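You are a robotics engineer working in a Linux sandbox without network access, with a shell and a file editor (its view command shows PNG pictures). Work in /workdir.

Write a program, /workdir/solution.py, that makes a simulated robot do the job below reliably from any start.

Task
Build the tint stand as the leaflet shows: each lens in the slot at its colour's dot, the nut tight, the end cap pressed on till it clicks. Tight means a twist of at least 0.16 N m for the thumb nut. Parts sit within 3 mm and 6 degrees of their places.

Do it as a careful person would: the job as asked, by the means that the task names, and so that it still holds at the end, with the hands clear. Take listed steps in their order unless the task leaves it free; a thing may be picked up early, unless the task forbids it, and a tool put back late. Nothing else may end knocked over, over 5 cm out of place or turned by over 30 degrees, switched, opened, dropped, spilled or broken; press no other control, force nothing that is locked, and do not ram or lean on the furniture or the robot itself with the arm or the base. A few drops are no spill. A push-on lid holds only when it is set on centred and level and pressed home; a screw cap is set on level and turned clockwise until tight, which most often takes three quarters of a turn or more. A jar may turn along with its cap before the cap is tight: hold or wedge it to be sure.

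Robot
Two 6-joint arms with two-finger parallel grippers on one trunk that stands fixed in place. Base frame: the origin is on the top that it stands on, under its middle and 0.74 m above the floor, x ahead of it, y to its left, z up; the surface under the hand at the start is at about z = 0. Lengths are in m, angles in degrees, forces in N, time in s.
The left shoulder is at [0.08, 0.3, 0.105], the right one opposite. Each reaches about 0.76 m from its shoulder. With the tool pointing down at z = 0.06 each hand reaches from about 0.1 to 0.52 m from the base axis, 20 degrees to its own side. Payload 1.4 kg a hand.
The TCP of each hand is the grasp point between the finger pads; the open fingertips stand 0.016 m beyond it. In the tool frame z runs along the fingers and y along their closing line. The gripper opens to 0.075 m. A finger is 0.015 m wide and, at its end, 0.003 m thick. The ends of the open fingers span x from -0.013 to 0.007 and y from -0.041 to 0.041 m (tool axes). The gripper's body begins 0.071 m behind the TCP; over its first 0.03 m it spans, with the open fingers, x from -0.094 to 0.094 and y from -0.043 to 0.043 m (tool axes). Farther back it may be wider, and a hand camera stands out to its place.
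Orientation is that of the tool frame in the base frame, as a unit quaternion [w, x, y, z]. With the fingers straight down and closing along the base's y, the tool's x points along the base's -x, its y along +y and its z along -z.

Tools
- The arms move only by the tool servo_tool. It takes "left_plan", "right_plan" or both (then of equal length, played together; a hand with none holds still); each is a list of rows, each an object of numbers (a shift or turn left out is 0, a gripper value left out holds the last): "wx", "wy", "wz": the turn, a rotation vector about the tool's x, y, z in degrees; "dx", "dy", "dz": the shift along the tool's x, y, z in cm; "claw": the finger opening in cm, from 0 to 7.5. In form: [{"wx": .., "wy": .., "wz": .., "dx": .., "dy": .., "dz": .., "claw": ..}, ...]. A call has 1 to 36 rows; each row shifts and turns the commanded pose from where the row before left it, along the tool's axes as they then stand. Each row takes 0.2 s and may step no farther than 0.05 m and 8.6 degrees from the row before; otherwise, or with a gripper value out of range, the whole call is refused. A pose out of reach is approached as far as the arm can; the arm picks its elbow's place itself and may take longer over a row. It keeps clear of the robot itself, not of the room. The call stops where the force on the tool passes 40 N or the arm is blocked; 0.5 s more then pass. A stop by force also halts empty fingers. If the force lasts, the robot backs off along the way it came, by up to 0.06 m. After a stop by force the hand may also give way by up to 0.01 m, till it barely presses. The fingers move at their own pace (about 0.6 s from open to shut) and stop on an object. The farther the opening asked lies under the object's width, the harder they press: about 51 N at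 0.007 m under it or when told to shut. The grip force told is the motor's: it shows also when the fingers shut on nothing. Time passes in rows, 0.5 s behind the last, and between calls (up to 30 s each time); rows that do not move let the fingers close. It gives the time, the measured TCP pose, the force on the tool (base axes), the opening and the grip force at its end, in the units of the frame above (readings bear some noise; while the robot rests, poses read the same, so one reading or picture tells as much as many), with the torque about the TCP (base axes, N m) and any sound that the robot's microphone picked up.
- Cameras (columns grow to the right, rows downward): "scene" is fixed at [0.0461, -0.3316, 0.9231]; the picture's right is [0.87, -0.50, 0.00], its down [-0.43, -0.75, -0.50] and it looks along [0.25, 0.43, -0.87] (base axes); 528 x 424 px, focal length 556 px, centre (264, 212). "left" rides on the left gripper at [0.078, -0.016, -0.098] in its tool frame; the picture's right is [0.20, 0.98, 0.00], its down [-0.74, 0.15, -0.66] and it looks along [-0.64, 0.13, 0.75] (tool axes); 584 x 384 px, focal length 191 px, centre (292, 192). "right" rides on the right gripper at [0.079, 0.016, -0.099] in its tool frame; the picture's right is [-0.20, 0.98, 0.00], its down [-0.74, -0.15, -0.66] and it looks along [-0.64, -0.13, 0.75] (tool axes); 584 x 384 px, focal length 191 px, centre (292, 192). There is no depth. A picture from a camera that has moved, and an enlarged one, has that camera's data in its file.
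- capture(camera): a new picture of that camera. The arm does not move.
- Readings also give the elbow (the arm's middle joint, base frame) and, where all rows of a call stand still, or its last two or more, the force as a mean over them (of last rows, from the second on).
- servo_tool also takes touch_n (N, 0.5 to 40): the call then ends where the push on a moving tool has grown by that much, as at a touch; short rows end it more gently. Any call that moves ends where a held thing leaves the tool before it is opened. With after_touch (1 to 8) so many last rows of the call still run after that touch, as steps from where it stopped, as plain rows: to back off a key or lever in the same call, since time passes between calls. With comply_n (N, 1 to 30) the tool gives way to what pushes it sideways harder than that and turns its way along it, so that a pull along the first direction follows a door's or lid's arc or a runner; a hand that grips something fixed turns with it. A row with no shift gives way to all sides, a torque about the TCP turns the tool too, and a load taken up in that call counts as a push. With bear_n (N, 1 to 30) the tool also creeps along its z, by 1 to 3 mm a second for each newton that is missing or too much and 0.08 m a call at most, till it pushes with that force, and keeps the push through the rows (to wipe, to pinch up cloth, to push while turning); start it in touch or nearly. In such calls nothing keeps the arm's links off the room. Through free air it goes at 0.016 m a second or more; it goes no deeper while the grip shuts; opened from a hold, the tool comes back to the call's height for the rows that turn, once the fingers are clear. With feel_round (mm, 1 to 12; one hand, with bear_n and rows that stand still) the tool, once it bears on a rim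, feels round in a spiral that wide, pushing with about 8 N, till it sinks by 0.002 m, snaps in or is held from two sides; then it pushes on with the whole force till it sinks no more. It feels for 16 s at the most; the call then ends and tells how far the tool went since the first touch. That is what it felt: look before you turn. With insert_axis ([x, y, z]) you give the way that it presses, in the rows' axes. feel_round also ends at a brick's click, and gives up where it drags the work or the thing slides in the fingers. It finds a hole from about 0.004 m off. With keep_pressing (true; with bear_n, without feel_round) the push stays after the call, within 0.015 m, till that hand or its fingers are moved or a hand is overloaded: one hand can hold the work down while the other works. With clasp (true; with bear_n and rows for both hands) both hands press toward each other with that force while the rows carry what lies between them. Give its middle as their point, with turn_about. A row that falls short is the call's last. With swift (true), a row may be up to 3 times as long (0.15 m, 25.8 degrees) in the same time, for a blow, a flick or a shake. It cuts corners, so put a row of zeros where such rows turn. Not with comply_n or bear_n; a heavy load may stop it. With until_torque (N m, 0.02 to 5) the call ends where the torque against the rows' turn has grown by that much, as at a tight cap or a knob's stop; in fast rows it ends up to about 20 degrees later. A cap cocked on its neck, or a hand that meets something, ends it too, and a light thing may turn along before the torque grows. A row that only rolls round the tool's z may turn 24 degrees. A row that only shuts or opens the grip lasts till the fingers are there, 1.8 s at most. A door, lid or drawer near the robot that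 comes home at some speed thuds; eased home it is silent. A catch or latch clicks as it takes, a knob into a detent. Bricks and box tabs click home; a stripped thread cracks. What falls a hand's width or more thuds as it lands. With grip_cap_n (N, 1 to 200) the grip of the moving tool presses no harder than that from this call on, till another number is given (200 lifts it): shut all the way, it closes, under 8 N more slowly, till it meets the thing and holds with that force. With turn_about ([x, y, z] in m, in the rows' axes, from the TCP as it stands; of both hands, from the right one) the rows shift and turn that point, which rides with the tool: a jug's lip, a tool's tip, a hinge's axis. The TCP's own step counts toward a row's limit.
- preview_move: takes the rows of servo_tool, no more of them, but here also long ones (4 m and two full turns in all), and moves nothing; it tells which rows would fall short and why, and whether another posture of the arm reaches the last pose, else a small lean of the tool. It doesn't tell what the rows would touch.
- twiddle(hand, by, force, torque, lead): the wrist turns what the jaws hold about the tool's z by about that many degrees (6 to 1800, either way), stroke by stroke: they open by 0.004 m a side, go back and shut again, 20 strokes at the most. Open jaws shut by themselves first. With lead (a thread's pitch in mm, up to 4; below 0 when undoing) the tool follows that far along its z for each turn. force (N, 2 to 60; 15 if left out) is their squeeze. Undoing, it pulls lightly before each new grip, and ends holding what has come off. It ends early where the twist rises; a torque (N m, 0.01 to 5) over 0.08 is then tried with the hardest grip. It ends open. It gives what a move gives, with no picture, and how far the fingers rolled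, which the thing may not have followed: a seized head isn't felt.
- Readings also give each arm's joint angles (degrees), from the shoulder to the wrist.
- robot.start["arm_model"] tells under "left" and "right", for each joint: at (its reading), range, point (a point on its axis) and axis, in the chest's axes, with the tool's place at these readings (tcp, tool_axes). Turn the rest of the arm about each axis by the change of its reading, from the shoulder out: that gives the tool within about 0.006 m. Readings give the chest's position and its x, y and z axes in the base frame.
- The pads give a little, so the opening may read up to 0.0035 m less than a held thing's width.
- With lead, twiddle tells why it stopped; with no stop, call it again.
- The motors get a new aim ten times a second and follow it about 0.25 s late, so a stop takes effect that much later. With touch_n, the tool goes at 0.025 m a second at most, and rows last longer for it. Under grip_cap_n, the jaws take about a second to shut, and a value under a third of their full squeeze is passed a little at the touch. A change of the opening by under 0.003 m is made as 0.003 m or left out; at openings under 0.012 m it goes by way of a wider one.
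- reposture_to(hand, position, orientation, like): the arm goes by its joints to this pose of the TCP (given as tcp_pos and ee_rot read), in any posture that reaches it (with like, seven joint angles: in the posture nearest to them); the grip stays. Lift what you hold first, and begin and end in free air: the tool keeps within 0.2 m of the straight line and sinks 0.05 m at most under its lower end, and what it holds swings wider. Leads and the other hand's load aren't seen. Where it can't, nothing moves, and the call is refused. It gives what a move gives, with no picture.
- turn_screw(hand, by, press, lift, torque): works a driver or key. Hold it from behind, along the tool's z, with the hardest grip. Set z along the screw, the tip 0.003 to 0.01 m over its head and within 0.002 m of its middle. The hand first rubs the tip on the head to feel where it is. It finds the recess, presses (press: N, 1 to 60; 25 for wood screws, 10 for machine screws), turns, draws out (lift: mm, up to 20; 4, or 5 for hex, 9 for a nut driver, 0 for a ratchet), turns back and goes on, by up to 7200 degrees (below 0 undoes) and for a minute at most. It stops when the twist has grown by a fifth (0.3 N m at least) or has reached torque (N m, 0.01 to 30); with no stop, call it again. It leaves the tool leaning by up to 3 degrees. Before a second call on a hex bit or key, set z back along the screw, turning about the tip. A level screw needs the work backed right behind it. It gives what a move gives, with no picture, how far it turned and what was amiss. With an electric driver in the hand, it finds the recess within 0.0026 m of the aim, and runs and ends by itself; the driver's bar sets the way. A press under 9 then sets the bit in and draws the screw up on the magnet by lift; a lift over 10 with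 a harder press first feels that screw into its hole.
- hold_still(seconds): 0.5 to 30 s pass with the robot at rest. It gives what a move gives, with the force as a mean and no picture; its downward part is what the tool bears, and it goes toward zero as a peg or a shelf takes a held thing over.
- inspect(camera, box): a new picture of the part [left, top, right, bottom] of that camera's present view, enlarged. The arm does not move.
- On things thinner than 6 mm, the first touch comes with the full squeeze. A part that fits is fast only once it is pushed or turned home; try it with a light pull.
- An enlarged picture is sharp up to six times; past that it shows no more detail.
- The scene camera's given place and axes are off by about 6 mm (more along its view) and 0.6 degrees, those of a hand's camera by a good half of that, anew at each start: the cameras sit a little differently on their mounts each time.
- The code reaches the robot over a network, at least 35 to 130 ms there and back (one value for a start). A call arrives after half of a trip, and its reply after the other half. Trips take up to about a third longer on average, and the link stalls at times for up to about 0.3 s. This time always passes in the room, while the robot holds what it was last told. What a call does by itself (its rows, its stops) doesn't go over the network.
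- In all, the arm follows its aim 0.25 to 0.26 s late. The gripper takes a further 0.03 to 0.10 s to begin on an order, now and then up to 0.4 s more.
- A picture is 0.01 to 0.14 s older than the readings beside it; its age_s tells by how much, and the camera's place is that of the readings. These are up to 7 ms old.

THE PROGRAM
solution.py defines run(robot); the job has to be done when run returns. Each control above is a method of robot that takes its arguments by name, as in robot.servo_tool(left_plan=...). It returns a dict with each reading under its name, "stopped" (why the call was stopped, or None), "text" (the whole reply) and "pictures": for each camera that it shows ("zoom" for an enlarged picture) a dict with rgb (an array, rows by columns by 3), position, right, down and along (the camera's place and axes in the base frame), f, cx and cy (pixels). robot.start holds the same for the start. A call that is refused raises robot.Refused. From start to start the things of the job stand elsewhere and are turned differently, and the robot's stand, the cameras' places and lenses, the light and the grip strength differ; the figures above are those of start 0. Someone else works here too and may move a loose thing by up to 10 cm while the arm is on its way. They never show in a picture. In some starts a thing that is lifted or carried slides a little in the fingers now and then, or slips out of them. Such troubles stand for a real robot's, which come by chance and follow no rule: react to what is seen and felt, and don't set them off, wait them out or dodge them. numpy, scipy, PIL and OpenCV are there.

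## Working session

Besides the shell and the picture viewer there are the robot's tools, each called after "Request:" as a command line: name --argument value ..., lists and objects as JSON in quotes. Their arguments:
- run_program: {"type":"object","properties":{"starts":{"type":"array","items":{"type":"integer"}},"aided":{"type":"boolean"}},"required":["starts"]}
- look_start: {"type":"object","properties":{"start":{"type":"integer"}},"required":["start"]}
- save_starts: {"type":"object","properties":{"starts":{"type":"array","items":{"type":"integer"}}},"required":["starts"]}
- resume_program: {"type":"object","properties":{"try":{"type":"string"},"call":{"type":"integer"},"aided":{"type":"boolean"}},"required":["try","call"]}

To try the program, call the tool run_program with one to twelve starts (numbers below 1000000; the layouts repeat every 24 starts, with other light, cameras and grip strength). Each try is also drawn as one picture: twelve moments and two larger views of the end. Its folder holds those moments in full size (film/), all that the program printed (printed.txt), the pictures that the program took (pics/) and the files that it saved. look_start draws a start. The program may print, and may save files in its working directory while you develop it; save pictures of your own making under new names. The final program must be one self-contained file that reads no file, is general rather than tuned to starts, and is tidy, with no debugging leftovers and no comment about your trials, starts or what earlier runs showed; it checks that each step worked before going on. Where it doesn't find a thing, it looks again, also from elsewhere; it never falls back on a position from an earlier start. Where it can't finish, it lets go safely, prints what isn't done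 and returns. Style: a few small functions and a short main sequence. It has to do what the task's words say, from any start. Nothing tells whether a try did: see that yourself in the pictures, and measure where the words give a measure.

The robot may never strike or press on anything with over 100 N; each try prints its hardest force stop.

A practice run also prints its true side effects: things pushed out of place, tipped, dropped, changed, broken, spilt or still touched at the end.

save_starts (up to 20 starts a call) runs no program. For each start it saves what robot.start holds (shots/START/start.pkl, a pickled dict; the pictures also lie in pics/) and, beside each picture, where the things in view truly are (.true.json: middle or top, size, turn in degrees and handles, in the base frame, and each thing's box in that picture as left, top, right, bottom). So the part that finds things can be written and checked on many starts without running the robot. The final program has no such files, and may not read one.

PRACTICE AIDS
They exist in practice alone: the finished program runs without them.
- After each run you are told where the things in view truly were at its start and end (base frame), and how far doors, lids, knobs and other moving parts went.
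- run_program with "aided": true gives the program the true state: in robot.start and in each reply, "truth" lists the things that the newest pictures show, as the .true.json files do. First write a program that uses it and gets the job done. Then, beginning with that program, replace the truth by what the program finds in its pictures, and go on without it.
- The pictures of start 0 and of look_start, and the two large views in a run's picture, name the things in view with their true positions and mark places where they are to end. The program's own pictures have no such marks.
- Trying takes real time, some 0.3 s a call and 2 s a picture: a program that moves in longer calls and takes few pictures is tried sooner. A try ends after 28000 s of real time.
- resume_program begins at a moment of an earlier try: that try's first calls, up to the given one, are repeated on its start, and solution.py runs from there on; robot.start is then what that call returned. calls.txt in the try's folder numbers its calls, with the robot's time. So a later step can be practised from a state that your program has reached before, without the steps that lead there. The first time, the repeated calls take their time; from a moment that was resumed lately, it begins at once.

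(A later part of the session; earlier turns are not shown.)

```bash
cd /workdir; cat src/c_move.py
```

```text
# ---------------------------------------------------------------- one arm

STICTION = np.array([0.05, 0.15, 0.15, 0.45, 0.42, 0.45])
WOBBLE = spread(0.9, 0.9, 0.22, 0.22)
ROW_KEYS, ROW_UNITS = ("dx", "dy", "dz", "wx", "wy", "wz"), np.repeat([100, 1 / DEG], 3)
STRIDE, SWING = 0.04, 7 * DEG


def eased(count):
    share = np.linspace(0, 1, int(1.5 * count) + 3)[1:, None]
    return share * share * (3 - 2 * share)


def glide(side, start, end):
    """Rows of joint angles that go evenly from one posture to another."""
    tools = forward(side, np.linspace(start, end, 11))[-1]
    steps = norm(untwist(inv(tools[:-1]) @ tools[1:]).reshape(-1, 2, 3), axis=2)
    return start + (end - start) * eased(10 * (steps / [STRIDE, SWING]).max())


def straight(start, end, stride):
    """Rows of poses that go straight from one pose to another."""
    step = untwist(inv(start) @ end)
    return start @ twist(step * eased(max(norm(step[:3]) / stride, norm(step[3:]) / SWING)))


class Arm:
    """Moves one arm by its joint readings q, and knows where those truly put it."""

    def __init__(self, robot, belief, name):
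        self.robot, self.belief, self.name, self.side = robot, belief, name, SIDES[name]
        self.offsets = belief.grow([1.4, 1.4, 1.9, 1.9, 1.5, 1.5])
        self.sag = belief.grow([0, 0.03, 0.1, 0.2, 0, 0], [0, 0.03, 0.38, 0.72, 0, 0])
        self.seating = belief.grow(spread(4.5, 0.7, 0.02, 0))
        self.mount = belief.grow(spread(3.5, 3.5, 0.35, 0.35))
        self.wobble = belief.grow(WOBBLE)
        self.held, self.q = None, None
        self.read(robot.start)
        self.restart()

    def restart(self):
        """The commanded pose is the measured one now."""
        self.sent, self.aim = forward(self.side, self.q)[-1], self.q
        self.bias, self.heading = np.zeros(6), np.zeros(6)

    def read(self, reply):
        w, x, y, z = reply[self.name + "_ee_rot"]
        tool = twist([*reply[self.name + "_tcp_pos"], *Rotation.from_quat([x, y, z, w]).as_rotvec()])
        q = inverse(self.side, tool)
        if self.q is not None:
            keep = np.exp(-norm(q - self.q) / 50)
            self.belief.loosen(self.wobble, WOBBLE * np.sqrt(1 - keep ** 2), keep)
        self.q, self.width, self.reply = q, reply[self.name + "_grip_width"], reply

    def joint_error(self, q, x):
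        load = 0.35 * self.held.shape.mass if self.held else 0
        return x[..., self.offsets] + x[..., self.sag] * weight_torques(self.side, q, load)

    def frames(self, q, x=None):
        x = self.belief.mean if x is None else x
        seating = twist(x[..., self.seating])
        *links, tool = [seating @ frame for frame in forward(self.side, q + self.joint_error(q, x))]
        return *links, tool @ twist(x[..., self.wobble])

    def pose(self, x=None):
        return self.frames(self.q, x)[-1]

    def camera(self, x=None):
        x = self.belief.mean if x is None else x
        return self.pose(x) @ MOUNTS[self.side] @ twist(x[..., self.mount])

    def calibrated(self):
        """Whether the tool's tilt is known to a degree."""
        jac = self.belief.linearise(self.pose, self.belief.mean)[1][3:]
        return np.linalg.eigvalsh(jac @ self.belief.cov @ jac.T)[1] < DEG ** 2

    def exact_reading(self, tool):
        """The joint readings at which the tool truly has this pose."""
        x = self.belief.mean
        true = inverse(self.side, inv(twist(x[self.seating])) @ tool @ inv(twist(x[self.wobble])))
        return true - self.joint_error(true - self.joint_error(true, x), x)

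    def reading(self, tool):
        """The same, but the tool leans outward about its tips where the wrist cannot bend far enough."""
        for _ in range(8):
            q = self.exact_reading(tool)
            tips = shift(*np.moveaxis(origin(tool @ TIP), -1, 0)) @ turn("z", q[..., 0])
            tool = tips @ turn("y", -0.45 * np.maximum(q[..., 3] - HIGHEST[3] + 2.5, 0)) @ inv(tips) @ tool
        return q

    def solids(self, q, width, x=None):
        *links, tool = self.frames(q, x)
        fingers = [(solid, tool @ shift(y=sign * width / 2)) for sign in FINGERS for solid in FINGERS[sign]]
        return [*zip(LINKS, links), *fingers, *[(solid, tool) for solid in HAND], (CAMERA_BODY, tool @ MOUNTS[self.side])]

    def picture(self, box=None):
        if box is None:
            return Picture(self, self.robot.capture(camera=self.name)["pictures"][self.name])
        return Picture(self, self.robot.inspect(camera=self.name, box=[float(v) for v in box])["pictures"]["zoom"])

    def row(self, q):
        """The servo row that brings the readings to q, making up for the joints' friction."""
        self.heading = np.clip(self.heading + (q - self.aim) / 0.1, -1, 1)
        command = forward(self.side, np.clip(q + self.bias + STICTION * self.heading, LOWEST, HIGHEST))[-1]
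        step = untwist(inv(self.sent) @ command) * ROW_UNITS
        self.sent, self.aim = command, q
        return dict(zip(ROW_KEYS, step.tolist()))

    def play(self, path, rest=3, **options):
        """Runs through rows of joint readings; tells whether one of the options ended that early."""
        path = np.vstack([path] + [path[-1]] * rest)
        for first in range(0, len(path), 36):
            rows = [self.row(q) for q in path[first:first + 36]]
            self.read(self.robot.servo_tool(**{self.name + "_plan": rows}, **options))
            stopped = self.reply["stopped"]
            if stopped or "out of reach" in self.reply["text"]:
                note("stop", self.reply["text"])
                self.restart()
                if not options or not stopped or "limit" in stopped:
                    raise Trouble(f"the {self.name} arm was stopped: {stopped or 'out of reach'}")
                return True
        return False

    def rebase(self):
        """Takes the lag that is left in free air for the joints' bias."""
        self.bias, self.aim = self.bias + self.aim - self.q, self.q

    def push(self, *tools, stride=0.006):
        """Goes straight through these true poses, whatever it touches; gives how far short it ends."""
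        tools = [self.frames(self.aim)[-1], *tools]
        self.play(self.reading(np.vstack([straight(a, b, stride) for a, b in zip(tools, tools[1:])])))
        return origin(tools[-1]) - origin(self.pose())

    def reach(self, tool, stride=0.02, within=1 * MM):
        """Goes straight to a true pose in free air."""
        for _ in range(4):
            short = self.push(tool, stride=stride)
            self.rebase()
            if norm(short) < within:
                break

    def step(self, before=HERE, after=HERE):
        """Moves the commanded pose by a step given in the world's frame (before) or the tool's (after)."""
        return self.push(before @ self.frames(self.aim)[-1] @ after, stride=0.01)

    def feel_down(self, force, seek):
        """Presses straight down, seeking a hole within so many millimetres, until the hand sinks no more.

        Tells whether something clicked."""
        options = dict(bear_n=force, feel_round=seek, insert_axis=(-self.pose()[2, :3]).tolist())
        self.read(self.robot.servo_tool(**{self.name + "_plan": [{}] * 3}, **options))
        self.restart()
        heard = self.reply["text"].partition("heard:")[2].split("\n")[0]
        return "snap" in heard or "click" in heard

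    def grip(self, width, force=200):
        self.read(self.robot.servo_tool(**{self.name + "_plan": [{"claw": 100 * width}]}, grip_cap_n=force))

    def empty(self):
        return not self.held or self.width < max(self.held.shape.width - 0.005, 0.0016)

    def tool_for(self, pose):
        """The tool's pose that brings the held thing to this pose."""
        return pose @ inv(self.held.pose()) @ self.pose()
```

```bash
cd /workdir; cat src/d_see.py src/e_find.py
```

```text
# ---------------------------------------------------------------- pictures

FRAME, FOCAL = np.array([584, 384]), 190.8
SEATED, IN_HAND = spread(0.25, 0.1, 0.7, 0.7), spread(1.2, 1.2, 1.5, 1.5)
NUDGED, SPUN = spread(1.5, 0, 0, 0.2), spread(0, 0, 0, 1.5)
FIT_FLOOR = np.diag(spread(0.15, 0.15, 0.12, 0.12) ** 2)


def sample(image, pixels):
    flat = pixels.reshape(-1, 2).astype(np.float32)
    padded = np.pad(flat, ((0, 1024 - len(flat) % 1024), (0, 0))).reshape(-1, 1024, 2)
    values = cv2.remap(image, padded, None, cv2.INTER_LINEAR, borderMode=cv2.BORDER_REPLICATE)
    return values.reshape(-1, image.shape[2])[:len(flat)].reshape(pixels.shape[:-1] + (-1,))


def zoom_box(points, margin):
    """The part of a hand camera's view that holds these points (camera frame), or None."""
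    points = points[points[:, 2] > 0.02]
    pixels = points[:, :2] / points[:, 2:] * FOCAL + FRAME / 2
    if not ((pixels > 0) & (pixels < FRAME)).all(1).any():
        return None
    room = margin * FOCAL / points[:, 2:]
    low, high = np.maximum((pixels - room).min(0), 0), np.minimum((pixels + room).max(0), FRAME)
    half = FRAME / 2 * np.clip(((high - low) / FRAME).max(), 1 / 6, 0.99)
    middle = np.clip((low + high) / 2, half + 0.1, FRAME - half - 0.1)
    return np.r_[middle - half, middle + half]


class Picture:
    """A hand camera's picture; it is valid until that arm moves."""

    def __init__(self, arm, data):
        self.arm, self.f, self.centre = arm, data["f"], np.array([data["cx"], data["cy"]]) - 0.5
        self.rgb, self.size = data["rgb"], np.array(data["rgb"].shape[1::-1])
        self.smooth = cv2.GaussianBlur(self.rgb.astype(np.float32), (0, 0), 0.9)
        self.tones = np.log(self.smooth + 12)
        dy, dx = np.gradient(self.smooth, axis=(0, 1))
        power = (dx * dx + dy * dy).sum(2)
        noise = max(9 * np.median(power), 3)
        self.grain = np.dstack([(dx * dx - dy * dy).sum(2), 2 * (dx * dy).sum(2)]) / (power + noise)[..., None]

    def pixels(self, points):
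        return points[..., :2] / np.maximum(points[..., 2:], 0.01) * self.f + self.centre

    def rays(self, pixels):
        return np.c_[(pixels - self.centre) / self.f, np.ones(len(pixels))]

    def inside(self, pixels):
        return ((pixels > 3) & (pixels < self.size - 4)).all(-1)

    def project(self, edges):
        """Pixels and normals of edge points given in the camera's frame."""
        pixels = self.pixels(edges[..., :3])
        along = unit(self.pixels(edges[..., :3] + 1e-5 * edges[..., 3:]) - pixels)
        return pixels, along[..., ::-1] * [1, -1]

    def support(self, edges, blur):
        """How well each edge point agrees with the picture's edges, from -1 to 1."""
        pixels, n = self.project(edges)
        grain = sample(cv2.GaussianBlur(self.grain, (0, 0), blur), pixels) * max(1, 0.55 * blur)
        agreement = grain[..., 0] * (n[..., 0] ** 2 - n[..., 1] ** 2) + grain[..., 1] * 2 * n[..., 0] * n[..., 1]
        return np.tanh(1.5 * agreement) * self.inside(pixels)

    def nearest_edges(self, pixels, normals, reach):
        """The distance along each normal to the likeliest edge, and how clear that edge is."""
        steps = np.arange(-int(2 * reach) - 3, int(2 * reach) + 4) / 2
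        line = pixels[:, None] + steps[:, None] * normals[:, None]
        profile = sum(sample(self.smooth, line + k * normals[:, None, ::-1] * [1, -1]) for k in (-1.5, 0, 1.5)) / 3
        slope, steps = norm(profile[:, 2:] - profile[:, :-2], axis=2), steps[2:-2]
        before, peak, after = slope[:, :-2], slope[:, 1:-1], slope[:, 2:]
        grain = sample(self.grain, line[:, 2:-2])
        nx, ny = normals.T[..., None]
        clear = np.maximum(grain[..., 0] * (nx * nx - ny * ny) + grain[..., 1] * 2 * nx * ny, 0)
        clear *= (peak >= before) & (peak > after)
        best = (np.arange(len(pixels)), (clear * peak ** 0.25 * np.exp(-(steps / reach) ** 2)).argmax(1))
        nudge = 0.25 * (before - after)[best] / np.minimum((before - 2 * peak + after)[best], -1e-6)
        return steps[best[1]] + np.clip(nudge, -0.3, 0.3), clear[best]

    def tone(self, points):
        """The median log colour at these points of the world."""
        return np.median(sample(self.tones, self.pixels(apply(inv(self.arm.camera()), points))), axis=-2)


class Scene:
    """The arms, the things and what the pictures tell about them."""

    def __init__(self, robot):
        self.belief, self.random, self.troubles = Belief(), np.random.default_rng(0), 0
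        self.arms = [Arm(robot, self.belief, name) for name in SIDES]
        kinds = ["large tier", "small tier", "rack", "rack", "stand", "leaflet", "collar", "spacer", "spacer", "drum", "nut", "cap"]
        self.things = [Thing(self.belief, kind) for kind in kinds + ["lens"] * 12]
        self.stand = self.all("stand")[0]
        for k, lens in enumerate(self.all("lens")):
            self.belief.put(lens, self.all("rack")[k // 6], RACK_PLACES[k % 6], SEATED)

    def all(self, *kinds):
        return [thing for thing in self.things if thing.kind in kinds]

    def found(self):
        return [thing for thing in self.things if thing.known()]

    def children(self, parent):
        return [thing for thing in self.things if thing.parent is parent]

    def other(self, arm):
        return self.arms[arm is self.arms[0]]

    def fixtures(self):
        return [(MAST, HERE)] + [(solid, arm_base(side)) for side in SIDES.values() for solid in FOOT]

    def in_sight(self, picture, points, x, own=None):
        """Which points of the world the picture shows."""
        camera = picture.arm.camera(x)
        seen = picture.inside(picture.pixels(apply(inv(camera), points)))
        covers = [(s, pose, -0.3 * MM if thing is own else 0.6 * MM) for thing in self.found() for s, pose in thing.solids(x)]
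        if own is None or own.kind != "fingers":
            covers += [(s, pose, 1.2 * MM) for arm in self.arms for s, pose in arm.solids(arm.q, arm.width, x)]
        for solid, pose, grown in covers + [(s, pose, 0) for s, pose in self.fixtures()]:
            local = apply(inv(pose), np.r_[points[seen], origin(camera)[None]])
            seen[seen] = ~solid.hides(local[:-1], local[-1:], grown)
        return seen

    def visible_edges(self, picture, thing, x):
        pose = thing.pose(x)
        edges = thing.shape.edges(origin(inv(pose) @ picture.arm.camera(x))[None])
        edges = [edges[self.in_sight(picture, apply(pose, edges[:, :3]), x, thing)]]
        for child in self.children(thing) if thing.kind in ("rack", "stand") else []:
            if child.kind not in DOTS:
                own = self.visible_edges(picture, child, x)[::3 if child.kind == "lens" else 1]
                edges.append(moved(inv(pose) @ child.pose(x), own))
        return np.vstack(edges)

    def search(self, picture, edges, pose, cov):
        """Tries poses drawn from the belief; gives the best one's twist and how fine the search got."""
        edges = edges[::len(edges) // 70 + 1]
        values, vectors = np.linalg.eigh(cov)
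        root = vectors * np.sqrt(np.maximum(values, 0))
        pixels = picture.pixels(apply(pose @ twist(np.r_[np.zeros((1, 6)), root.T]), edges[:, :3]))
        scatter = np.sqrt(np.square(pixels[1:] - pixels[0]).sum((0, 2)).mean())
        blur = min(scatter / 7, norm(pixels[0].std(0)) / 5)
        best, scale = np.zeros((1, 6)), 1.4
        while scatter * scale > 3:
            draws = np.r_[best, np.repeat(best, 1600 // len(best), 0) + scale * self.random.normal(size=(1600, 6))]
            score = picture.support(moved(pose @ twist(draws @ root.T), edges), max(blur, 1)).mean(1)
            best = draws[np.argsort(0.003 * np.square(draws).sum(1) - score)[:16]]
            scale, blur = scale * 0.55, blur * 0.7
        return root @ best[0], np.clip(scatter / 3, 3, 8)

    def fit(self, picture, thing, slack=0):
        """Fits a thing's edges to a picture: the share that matched (None if too few show), mean and covariance.

        With slack, the believed place only serves to start from."""
        prior, cov = self.belief.saved()
        relative = lambda state: inv(picture.arm.camera(state)) @ thing.pose(state)
        edges = self.visible_edges(picture, thing, prior)
        if len(edges) < 12:
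            return None, prior, cov
        pose, jac = self.belief.linearise(relative, prior)
        start, reach = self.search(picture, edges, pose, jac @ cov @ jac.T)
        x = prior + cov @ jac.T @ np.linalg.solve(jac @ cov @ jac.T + 1e-6 * FIT_FLOOR, start)
        cov[thing.slot, thing.slot] += np.diag(spread(slack, 0, 0, 0) ** 2)
        for step, reach in enumerate(np.geomspace(reach, 2, 6)):
            pose, jac = self.belief.linearise(relative, x)
            edges = self.visible_edges(picture, thing, x) if step % 3 == 0 else edges
            if len(edges) < 12:
                return None, prior, cov
            info, pull, quality = edge_evidence(picture, edges, pose, reach, thing.shape.radius)
            gain = cov @ jac.T @ inv(np.eye(6) + info @ jac @ cov @ jac.T)
            x = prior + gain @ (pull + info @ jac @ (x - prior))
        cov = cov - gain @ info @ jac @ cov
        return quality, x, (cov + cov.T) / 2

    def observe(self, picture, thing, needed=0.45, slack=0):
        """Takes a fit over if it is good; None if the thing hardly shows."""
        quality, mean, cov = self.fit(picture, thing, slack)
        if quality is not None and quality > needed:
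            self.belief.mean, self.belief.cov = mean, cov
        return quality if quality is None else quality > needed

    def track(self, picture, thing):
        """Like observe, but allows for a thing that has slid a little and an arm that has flexed."""
        before, fits = self.belief.saved(), []
        for doubt in 0, 1, 3.5:
            if thing.parent is self.stand:
                self.belief.loosen(self.stand.slot, doubt * NUDGED)
            if thing.parent is None:
                self.belief.loosen(thing.slot, doubt * (NUDGED + SPUN * (thing is not self.stand)))
            else:
                self.belief.loosen(thing.slot, doubt * (SPUN if thing.parent is self.stand else IN_HAND))
            self.belief.loosen(picture.arm.wobble, min(doubt, 1) * WOBBLE)
            quality, mean, cov = self.fit(picture, thing)
            self.belief.mean, self.belief.cov = before[0].copy(), before[1].copy()
            if quality is None:
                break
            fits.append((quality - 0.07 * len(fits), mean, cov))
            if fits[-1][0] > 0.7:
                break
        if not fits:
            return None
        quality, mean, cov = max(fits, key=lambda fit: fit[0])
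        if quality > 0.45:
            self.belief.mean, self.belief.cov = mean, cov
        return bool(quality > 0.45)

    def zoom(self, arm, points, margin=0.012):
        box = zoom_box(apply(inv(arm.camera()), points), margin)
        return None if box is None else arm.picture(box)


def edge_evidence(picture, edges, pose, reach, size):
    """What the nearest edges say about a twist of the pose, in information form, and the share that matched."""
    pixels, normals = picture.project(moved(pose, edges))
    slopes = ((picture.pixels(apply(pose @ twist(1e-6 * np.eye(6)), edges[:, :3])) - pixels) * normals).sum(2).T / 1e-6
    miss, clear = picture.nearest_edges(pixels, normals, reach)
    coarse = 0.2 * MM * picture.f / np.median(apply(pose, edges[:, :3])[:, 2])
    sigma = np.hypot(reach / 3, coarse)
    weight = clear / (1 + (miss / sigma) ** 2) / sigma ** 2 / 2
    info, pull = (slopes.T * weight) @ slopes, (slopes.T * weight) @ miss
    depth = np.r_[origin(inv(pose)) * (3 * MM / size) ** 2, 0, 0, 0]
    soften = inv(np.eye(6) + info @ (FIT_FLOOR + np.outer(depth, depth)))
    return soften @ info, soften @ pull, np.mean(np.minimum(1.5 * clear, 1) * (abs(miss) < 1.2 + 1.5 * coarse))


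# ---------------------------------------------------------------- finding things

TINTS = {"red": (-0.3, -1.6, -1.5), "orange": (-0.1, -0.9, -1.6), "yellow": (0, -0.2, -1.3), "green": (-1.3, -0.6, -1.4),
         "teal": (-1.5, -0.5, -0.5), "blue": (-1.5, -1.1, -0.1), "purple": (-0.7, -1.4, -0.2), "pink": (-0.15, -0.7, -0.3),
         "brown": (-0.7, -1.3, -1.7), "grey": (-1, -1, -0.9)}
SMALL_TONES = {"collar": (-0.34, -0.61, -0.84), "spacer": (-0.75, -0.75, -0.76), "drum": (0.27, 0.15, -0.05),
               "nut": (0.14, -0.09, -0.95), "cap": (-1.25, -1.27, -1.28)}
WORK_AREA = np.array([[0.04, -0.66], [0.72, 0.74]])


def grid(low, high, step):
    return np.mgrid[low[0]:high[0]:step, low[1]:high[1]:step].reshape(2, -1).T


def on_table(picture, pixel, height, yaw=0.0):
    """The pose, by the state, of a thing on the table whose point at this height shows at a pixel."""
    def place(x):
        camera = picture.arm.camera(x)
        ray, eye = rotate(camera, picture.rays(pixel[None]))[..., 0, :], origin(camera)
        spot = eye + ray * (height - eye[..., 2:]) / ray[..., 2:]
        return shift(spot[..., 0], spot[..., 1]) @ turn("z", yaw)
    return place


def open_table(scene, picture):
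    """Points of the work area that the picture shows free of known things, and their pixels."""
    points = level(grid(*WORK_AREA, 0.005), PLATE)
    camera = picture.arm.camera()
    points = points[norm(points - origin(camera), axis=1) < 1.6 * camera[2, 3]]
    points = points[scene.in_sight(picture, points + [0, 0, -2 * MM], scene.belief.mean)]
    return points, picture.pixels(apply(inv(camera), points))


def outline_guesses(picture, kind, points, pixels):
    """The likeliest few places of a large thing, by its outline."""
    shape, variants, blur = SHAPES[kind], HERE[None], 2.2
    if kind == "leaflet":
        edges, points = np.vstack(shape.marks)[::2], grid((0.42, -0.4), (0.72, 0.5), 0.012)
        variants, blur = turn("z", np.arange(-36, 37, 4)), 4
    elif kind == "stand":
        edges = np.r_[shape.solids[0].rims[1][::2], trace([(0, 0, 0.04), (0, 0, STUD_TOP)], False)[::6]]
    else:
        light = sample(picture.tones, pixels).mean(1)
        edges, points = shape.solids[0].rims[1][::2], points[light > np.median(light) + 0.1]
        if kind == "rack":
            variants = turn("z", np.arange(0, 180, 10))
        elif not picture.arm.calibrated():
            variants = np.array([np.diag([size, size, 1, 1]) for size in np.arange(0.85, 1.2, 0.05)])
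    poses = (shift(points[:, 0], points[:, 1])[:, None] @ variants).reshape(-1, 4, 4)
    score = picture.support(moved(inv(picture.arm.camera()) @ poses, edges), blur).mean(1) if len(poses) else np.zeros(1)
    for _ in range(2):
        if score.max() > 0.3:
            best = poses[score.argmax()]
            yield origin(best), bearing(best)
            score[norm(origin(poses) - origin(best), axis=1) < 0.06] = 0


def dot_tints(picture, tier):
    """The colours of a tier's dots against its plate."""
    dots = tier.pose() @ spokes(tier.kind) @ shift(SLOT_RADIUS[tier.kind] + DOT_BEYOND, 0, PLATE)
    patch = level(circle(0.002)[::8], 0)
    plate = np.median(picture.tone(apply(dots @ shift(-0.004, 0.014), patch)), axis=0)
    return picture.tone(apply(dots, patch)) - plate


def orient_tier(scene, picture, tier):
    """Tells a tier's like-looking turns apart by its dots' colours and the flat of its hole."""
    turns, seen = spokes(tier.kind), unit(dot_tints(picture, tier))
    wanted = unit(np.array([TINTS[colour] for colour in DOTS[tier.kind]]))
    colours = np.array([np.mean((np.roll(seen, -k, 0) * wanted).sum(1)) for k in range(len(turns))])
    hole = picture.support(moved(inv(picture.arm.camera()) @ tier.pose() @ turns, tier.shape.marks[0]), 1).mean(1)
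    best = (10 * colours + hole).argmax()
    note("orient", tier, colours.round(2), hole.round(2))
    scene.belief.put(tier, None, lambda x: tier.pose(x) @ turns[best], np.zeros(6))
    return colours[best] > 0.85


def lens_tints(picture, rack, lenses):
    """The colours of lenses against their rack."""
    plate = picture.tone(apply(rack.pose(), level(grid((-0.07, -0.008), (0.07, 0.009), 0.008), PLATE)))
    patch = apply(shift(z=LENS_MIDDLE) @ turn("x", 90), level(grid((-0.012, 0), (0.013, 0.016), 0.004), 0))
    return np.array([picture.tone(apply(lens.pose(), patch)) - plate for lens in lenses])


def sample_tints(scene, picture, rack):
    """Adds what a picture shows of the colours of a rack's lenses to their earlier samples."""
    lenses = scene.children(rack)
    for lens, tint in zip(lenses, lens_tints(picture, rack, lenses)):
        if scene.in_sight(picture, apply(lens.pose(), [[0, 0, 0.051]]), scene.belief.mean, lens).all():
            lens.tint = lens.tint + tint


def orient_rack(scene, picture, rack):
    """Checks a rack by the colours of its lenses; once those are named they also tell its ends apart."""
    lenses, scores = scene.children(rack), []
    if not lenses or not lenses[0].colour:
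        return not lenses or np.mean(norm(lens_tints(picture, rack, lenses), axis=1) > 0.45) > 0.6
    for _ in range(3):
        scores.append(np.sum(lens_tints(picture, rack, lenses) * unit(np.array([TINTS[lens.colour] for lens in lenses]))))
        if len(scores) < 2 or scores[-1] < scores[-2]:
            scene.belief.put(rack, None, lambda x: rack.pose(x) @ turn("z", 180), np.zeros(6))
        else:
            return True
    return True


def name_lenses(scene):
    colours = DOTS["large tier"] + DOTS["small tier"]
    likeness = unit(np.array([lens.tint for lens in scene.all("lens")])) @ unit(np.array([TINTS[c] for c in colours])).T
    for lens, k in zip(scene.all("lens"), linear_sum_assignment(-likeness)[1]):
        lens.colour = colours[k]


def find_large(scene, picture, thing, table):
    """Looks for a tier, a rack, the stand or the leaflet, and checks each guess in an enlarged picture."""
    belief = scene.belief
    check = orient_tier if thing.kind in DOTS else orient_rack if thing.kind == "rack" else lambda *_: True
    turned = {"large tier": 14, "small tier": 28, "stand": 0}.get(thing.kind, 4)
    sigma = spread(12, 6, 2, turned) if thing.kind == "leaflet" else spread(4, 0.2, 0.1, turned)
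    for spot, yaw in outline_guesses(picture, thing.kind, *table):
        before = belief.saved()
        pixel = picture.pixels(apply(inv(picture.arm.camera()), spot[None] + [0, 0, PLATE]))[0]
        belief.put(thing, None, on_table(picture, pixel, PLATE, yaw), sigma)
        close = picture if thing.kind == "leaflet" else scene.zoom(picture.arm, apply(thing.pose(), thing.shape.corners), 0.02)
        if close and scene.observe(close, thing, 0.7 if thing.kind in DOTS else 0.58, 30) and check(scene, close, thing):
            if thing.kind == "rack":
                sample_tints(scene, close, thing)
            return True
        belief.mean, belief.cov = before
        thing.place = None
    return False


def blobs(picture, pixels):
    """The middles of the compact spots, among the pixels given, that stand out from the table."""
    free = np.zeros(picture.rgb.shape[:2], np.uint8)
    free[tuple(pixels.round().astype(int).T[::-1])] = 1
    free = cv2.morphologyEx(free, cv2.MORPH_CLOSE, np.ones((7, 7)))
    ground = np.log(cv2.medianBlur(picture.rgb, 41).astype(np.float32) + 12)
    hue, contrast = ground - ground.mean(2, keepdims=True), picture.tones - ground
    grey = norm(hue - np.median(sample(hue, pixels), axis=0), axis=2) < 0.06
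    odd = (contrast.mean(2) < -0.35) | (contrast[..., 0] - contrast[..., 2] > 0.18)
    odd = cv2.morphologyEx(odd.astype(np.uint8), cv2.MORPH_OPEN, np.ones((3, 3)))
    count, labels, _, middles = cv2.connectedComponentsWithStats(odd * free * grey)
    for k in range(1, count):
        spot = (labels == k).astype(np.uint8)
        rim = cv2.dilate(spot, np.ones((7, 7))) > spot
        if 15 < spot.sum() < 900 and odd[rim].mean() < 0.15 and free[rim].mean() > 0.7:
            yield middles[k]


def tone_mismatch(picture, part):
    """How far the colour of a small part's top is from what it should be against the table."""
    pose, shape = part.pose(), part.shape
    top = picture.tone(apply(pose, level(circle(0.78 * shape.radius), shape.height - MM)))
    miss = top - picture.tone(apply(pose, level(circle(shape.radius + 0.02), 0))) - SMALL_TONES[part.kind]
    return norm(miss - 0.6 * miss.mean())


def find_small(scene, picture, pixel):
    """Enlarges a blob and takes it for the small part that fits it best, if one of that kind is missing."""
    belief, parts = scene.belief, scene.all(*SMALL_TONES)
    spot = origin(on_table(picture, pixel, 0.012)(belief.mean))
    missing = [part for part in parts if not part.known()]
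    if not missing or any(norm(origin(p.pose()) - spot) < p.shape.radius + 0.012 for p in parts if p.known()):
        return
    close, before, trials = scene.zoom(picture.arm, spot[None] + [0, 0, 0.012], 0.045), belief.saved(), {}
    for kind in SMALL_TONES:
        trial = Thing(belief, kind)
        scene.things.append(trial)
        belief.put(trial, None, on_table(picture, pixel, 0.6 * trial.shape.height), spread(3, 0.2, 0.1, 0))
        quality, belief.mean, _ = scene.fit(close, trial)
        trials[kind] = (quality or 0) - 0.5 * tone_mismatch(close, scene.things.pop())
        belief.mean, belief.cov = before
    kind = max(trials, key=trials.get)
    note("small", spot.round(3), {k: round(float(v), 2) for k, v in trials.items() if v > trials[kind] - 0.25})
    for part in [part for part in missing if part.kind == kind and trials[kind] > 0.55][:1]:
        belief.put(part, None, on_table(picture, pixel, 0.6 * part.shape.height), spread(3, 0.2, 0.1, 0))
        scene.observe(close, part)


def scan(scene, arm):
    """Refines the large things in view and looks for all that are missing."""
    picture = arm.picture()
    for thing in scene.all("large tier", "small tier", "rack", "stand"):
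        if thing.known() and thing.parent is None and (thing.kind in DOTS or arm.calibrated()):
            points = apply(thing.pose(), thing.shape.corners)
            if len(scene.visible_edges(picture, thing, scene.belief.mean)) > 50 and norm(points.mean(0) - origin(arm.camera())) < 0.62:
                close = scene.zoom(arm, points, 0.025 if arm.calibrated() else 0.07)
                if scene.observe(close, thing, 0.7 if thing.kind in DOTS else 0.55) and thing.kind == "rack":
                    sample_tints(scene, close, thing)
    table = open_table(scene, picture)
    for thing in scene.all(*DOTS) + scene.all("leaflet") + scene.all("rack") + [scene.stand]:
        if not thing.known() and len(table[0]) and (thing.kind in DOTS or arm.calibrated()):
            table = open_table(scene, picture) if find_large(scene, picture, thing, table) else table
    for pixel in blobs(picture, table[1]) if len(table[0]) and arm.calibrated() else []:
        find_small(scene, picture, pixel)


def calibrate_mount(scene, arm):
    """Finds where the camera sits on its hand from the open fingertips."""
    fingers = Thing(scene.belief, "fingers")
    fingers.shape = fingers_shape(arm.width)
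    scene.belief.put(fingers, arm, HERE, spread(0.2, 0.2, 0.2, 0.2))
    return scene.observe(arm.picture([146, 120, 438, 312]), fingers)
```

```bash
cd /workdir; cat src/f_plan.py src/g_handle.py
```

```text
# ---------------------------------------------------------------- keeping clear

HIGH = np.array([0, -12, 86, 84, 0, 0])
AZIMUTHS = np.arange(-180, 180, 7.5)
ROOMY = 0.03


def posture(arm, pan, tip, roll):
    """A high posture, mirrored for the right arm."""
    return HIGH + arm.side * np.array([pan, 0, 0, 0, tip, roll], float)


def grasps(shape, azimuths, lean=28):
    """Poses of the tool in a thing's frame; it leans so that the wrist stays within its range high up."""
    return shift(z=shape.grip) @ turn("z", azimuths) @ turn("y", -lean) @ FLIP @ inv(TIP) @ shape.depth


def obstacles(scene, arm, spared=()):
    """Solids with their poses and the extra room they need."""
    other = scene.other(arm)
    things = [thing for thing in scene.found() if thing.root() is not arm and thing not in spared]
    still = [pair for thing in things for pair in thing.solids()] + scene.fixtures()
    return [(*pair, 0) for pair in still] + [(*pair, 0.035) for pair in other.solids(other.q, other.width)]


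def clearance(arm, q, width, room):
    """The least gap between the arm with its load and the solids of the room, for each row of readings."""
    own, gaps = arm.solids(q, width)[1:], np.full(len(q), ROOMY)
    if arm.held:
        own += [(solid, arm.frames(q)[-1] @ inv(arm.pose()) @ pose) for solid, pose in arm.held.solids()]
    middles = np.vstack([apply(pose, solid.middle) for solid, pose, _ in room])
    radii = np.array([solid.radius + extra for solid, _, extra in room])
    for mine, poses in own:
        apart = norm(apply(poses, mine.middle) - middles, axis=2) - radii - mine.radius
        for k in np.flatnonzero((apart < gaps[:, None]).any(0)):
            (theirs, pose, extra), near = room[k], apart[:, k] < gaps
            gaps[near] = np.minimum(gaps[near], theirs.gap(mine, inv(pose) @ poses[near]) - extra)
    return gaps


def rate(scene, arm, exact, passing, width, spared, least=3 * MM):
    """How well the arm can take each choice of tool poses; minus infinity where it cannot.

    Poses that it only passes may lean a little. After troubles, chance has a say."""
    q = arm.exact_reading(np.stack(exact + passing, 1))
    eased_q = q.copy()
    eased_q[:, len(exact):, 3] -= 12
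    slack, scores = leeway(eased_q).min(1), np.full(len(q), -np.inf)
    ok = slack > 3
    gaps = clearance(arm, q[ok].reshape(-1, 6), width, obstacles(scene, arm, spared)).reshape(-1, q.shape[1]).min(1)
    comfort = 0.5 * np.log(np.minimum(slack[ok], 15)) - abs(q[ok, :, 5]).max(1) / 200
    scores[ok] = np.where(gaps > least, np.log(np.maximum(gaps, least)) + comfort, -np.inf)
    return scores + scene.random.normal(0, 0.3 * scene.troubles, len(q))


def best_of(scores, what):
    """The index of the best score."""
    scores = np.array(scores)
    if scores.max() == -np.inf:
        raise Trouble(f"no pose to {what}")
    return np.unravel_index(scores.argmax(), scores.shape)


def detours(scene, start, goal):
    """Lists of postures to pass through, the plainest first."""
    def lifted(q, share):
        return q + share * (HIGH - q) * [0, 1, 1, 1, 0, 0]
    yield []
    for a, b in (0.4, 0), (0, 0.4), (0.4, 0.4), (1, 0), (0, 1), (1, 1):
        yield [lifted(q, share) for q, share in ((start, a), (goal, b)) if share]
    for scale in np.linspace(4, 25, 120):
        vias = [lifted(q, scene.random.uniform(0, 1.2)) + scene.random.normal(0, scale, 6) for q in (start, goal)]
        yield np.clip(vias, LOWEST + 4, HIGHEST - 4)


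def travel(scene, arm, goal):
    """Takes the arm to these joint readings by a way that has room all along."""
    room = obstacles(scene, arm) + [(TABLE, HERE, 0)]
    ends = clearance(arm, np.array([arm.aim, goal]), arm.width, room)
    for vias in detours(scene, arm.aim, goal):
        stops = [arm.aim, *vias, goal]
        path = np.vstack([arm.aim] + [glide(arm.side, a, b) for a, b in zip(stops, stops[1:])])
        checked = np.r_[(path[:-1] + path[1:]) / 2, path]
        tips = origin(forward(arm.side, checked)[-1])
        growing = ends - 0.3 * abs(ends) + 0.15 * norm(tips[:, None] - tips[[len(path) - 1, -1]], axis=2)
        if (clearance(arm, checked, arm.width, room) >= np.minimum(growing.min(1), 0.02)).all():
            arm.play(path[1:])
            return arm.rebase()
    raise Trouble(f"no free way for the {arm.name} arm")


def park(scene, arm):
    """Out of the other arm's way, with the camera on the middle of the table."""
    travel(scene, arm, posture(arm, -5, -20, -55))


# ---------------------------------------------------------------- looking round, picking up, setting down

LOOKOUTS = [(45, -35, 105), (-5, -35, 105), (-5, 35, -105), (20, -15, 80), (-25, -30, 85), (15, 20, -85)]
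LIFT, STATION = shift(z=0.028), np.array([0.24, 0])


def wake(scene):
    """Lifts the hands off the table and finds how their cameras sit."""
    for arm in scene.arms:
        x, y, _ = origin(arm.pose())
        lifted = shift(x, y, 0.28) @ turn("z", arm.q[0]) @ turn("y", -30) @ turn("z", arm.q[5]) @ FLIP
        arm.play(glide(arm.side, arm.q, arm.reading(lifted)))
        park(scene, arm)
        for width in 0.075, 0.035:
            arm.grip(width)
            calibrate_mount(scene, arm)


def missing(scene):
    return [thing for thing in scene.things if not thing.known() or thing.kind == "lens" and not thing.tint.any()]


def survey(scene, thorough=False):
    """Looks from high up, and again from elsewhere, until everything is found."""
    for count, lookouts in enumerate([LOOKOUTS[:3], LOOKOUTS[3:], LOOKOUTS]):
        for arm in scene.arms:
            for lookout in lookouts:
                if missing(scene) or thorough and count == 0:
                    arm.grip(0.013)
                    travel(scene, arm, posture(arm, *lookout + scene.random.normal(0, 3 * count, 3)))
                    scan(scene, arm)
            park(scene, arm)
    if missing(scene):
        raise Trouble("cannot find the " + ", ".join(map(str, missing(scene))))


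def look(scene, arm, *things, around=None):
    """Takes one enlarged picture and fits these things to it: True, False or None (hidden) for each."""
    around = np.vstack([apply(thing.pose(), thing.shape.corners) for thing in things]) if around is None else around
    picture = scene.zoom(arm, around)
    return [picture and scene.track(picture, thing) for thing in things]


def look_twice(scene, *things, around=None):
    """Looks with both cameras; tells for each thing whether one of them found it in place."""
    return [any(results) for results in zip(*[look(scene, arm, *things, around=around) for arm in scene.arms])]


def confirm(scene, arm, thing):
    """Refines where a thing stands; a loose one that has gone from there counts as lost."""
    root = thing.root()
    if look(scene, arm, root) == [False]:
        if root.shape is not SHAPES["keyed stand"]:
            root.place = None
        raise Trouble(f"the {root} is not where it was")
    if thing is not root:
        look(scene, arm, thing)


def opening(thing):
    return min(thing.shape.width + (0.014 if thing.kind == "lens" else 0.026), 0.075)


def rate_grasps(scene, arm, thing, poses):
    return rate_tools(scene, arm, thing, [thing.pose() @ poses], [thing.parent])


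def rate_tools(scene, arm, thing, exact, spared):
    """How well the arm can take some poses and grip or release a thing at the last, with the ways there and up."""
    last, back = exact[-1], thing.shape.back
    return rate(scene, arm, exact, [last @ (back + HERE) / 2, last @ back, LIFT @ last], opening(thing), [thing, *spared])


def pick(scene, arm, thing, grasp):
    """Grips a thing with the tool at this pose in its frame, and lifts it a little."""
    arm.grip(opening(thing))
    travel(scene, arm, arm.reading(thing.pose() @ grasp @ thing.shape.back))
    for back in 0.02, 0:
        before = origin(thing.pose())
        confirm(scene, arm, thing)
        if norm(origin(thing.pose()) - before) > 0.02:
            raise Trouble(f"the {thing} has moved")
        arm.reach(thing.pose() @ grasp @ shift(z=-back), within=0.002)
    arm.grip(0)
    if abs(arm.width - thing.shape.width + MM) > 0.0024:
        let_go(arm, thing)
        raise Trouble(f"missed the {thing}")
    scene.belief.put(thing, arm, inv(grasp), IN_HAND * (thing.shape.width > 0.01 or [1, 0.25, 1, 0.4, 1, 0.4]))
    arm.held = thing
    arm.reach(LIFT @ arm.pose(), 0.01, 0.005)
    check_hold(scene, arm)


def check_hold(scene, arm):
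    """Measures how the held thing sits in the fingers."""
    if arm.empty() or look(scene, arm, arm.held) == [False]:
        raise Trouble(f"the {arm.held} does not sit right in the hand")


def let_go(arm, thing, width=None):
    arm.held = None
    arm.grip(width or opening(thing))
    arm.step(after=thing.shape.back)
    arm.rebase()


def plan(scene, thing, places, yaws=AZIMUTHS, spared=()):
    """The arm, the grasp and the yaw that suit both where a round thing is and the places it has to pass."""
    poses, scores = grasps(thing.shape, AZIMUTHS), []
    steps = np.round((AZIMUTHS[:, None] + yaws + 180) / 7.5).astype(int) % len(AZIMUTHS)
    for arm in scene.arms:
        placing = rate_tools(scene, arm, thing, [place @ poses for place in places], spared)
        scores.append(rate_grasps(scene, arm, thing, poses)[:, None] + placing[steps])
        if thing.shape is SHAPES["keyed stand"]:
            scores[-1][abs(np.sin(AZIMUTHS * DEG)) > 0.4] = -np.inf
    a, g, y = best_of(scores, f"move the {thing}")
    return scene.arms[a], poses[g], turn("z", yaws[y])


def touch_down(arm, place, step=3 * MM):
    """Lowers the held thing from over a place until it rests on something."""
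    for depth in np.arange(0, 0.016, step):
        if arm.push(arm.tool_for(shift(z=-depth) @ place), stride=0.003)[2] < -1.2 * MM:
            return


def carry_to(scene, thing, spot, yaws=AZIMUTHS):
    """Moves a thing to a spot on the table, where it may have any of these yaws."""
    arm, grasp, turned = plan(scene, thing, [shift(*spot, 0.01), shift(*spot)], yaws)
    pick(scene, arm, thing, grasp)
    set_down(scene, arm, shift(*spot) @ turned)
    park(scene, arm)


def set_down(scene, arm, place):
    """Stands the held thing on the table at this pose."""
    def standing(x):
        pose = thing.pose(x)
        return shift(pose[..., 0, 3], pose[..., 1, 3]) @ turn("z", bearing(pose))
    thing = arm.held
    travel(scene, arm, arm.reading(arm.tool_for(shift(z=0.03) @ place)))
    check_hold(scene, arm)
    arm.reach(arm.tool_for(shift(z=0.008) @ place), 0.01, 0.0015)
    touch_down(arm, place)
    scene.belief.put(thing, None, standing, spread(3, 0.2, 0.1, 3))
    let_go(arm, thing)
    confirm(scene, arm, thing)


def put_aside(scene, arm):
    """Stands the held part on the table wherever the hand can."""
    part = arm.held
    scene.belief.loosen(part.slot, IN_HAND)
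    look_twice(scene, part)
    places = shift(*STATION if part is scene.stand else vacant_spot(scene, part, STATION)) @ turn("z", AZIMUTHS)
    set_down(scene, arm, places[best_of(rate_tools(scene, arm, part, [arm.tool_for(places)], []), f"put the {part} down")])


def free_gap(scene, spots, needs):
    """For each spot, the least room left to the things listed with the distance they need from it."""
    gaps = [np.ones(len(spots))]
    for solids, need in needs:
        for solid, pose in solids:
            gaps.append(solid.heights(apply(inv(pose), level(spots, 0.006))).max(1) - need)
    return np.min(gaps, 0)


def vacant_spot(scene, part, station):
    """A free spot on the table near a part and well away from the station."""
    spots, size = grid((0.16, -0.5), (0.46, 0.5), 0.02), part.shape.radius
    others = [pair for thing in scene.found() if thing is not part for pair in thing.solids()[:1]] + scene.fixtures()
    room = np.minimum(free_gap(scene, spots, [(others, size)]), norm(spots - station, axis=1) - 0.1 - size)
    beyond = abs(norm(spots - [0.06, 0.3 * np.sign(origin(part.pose())[1])], axis=1) - 0.3)
    return spots[(np.minimum(room, 0.06) - 0.1 * norm(spots - origin(part.pose())[:2], axis=1) - np.maximum(beyond - 0.1, 0)).argmax()]
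```

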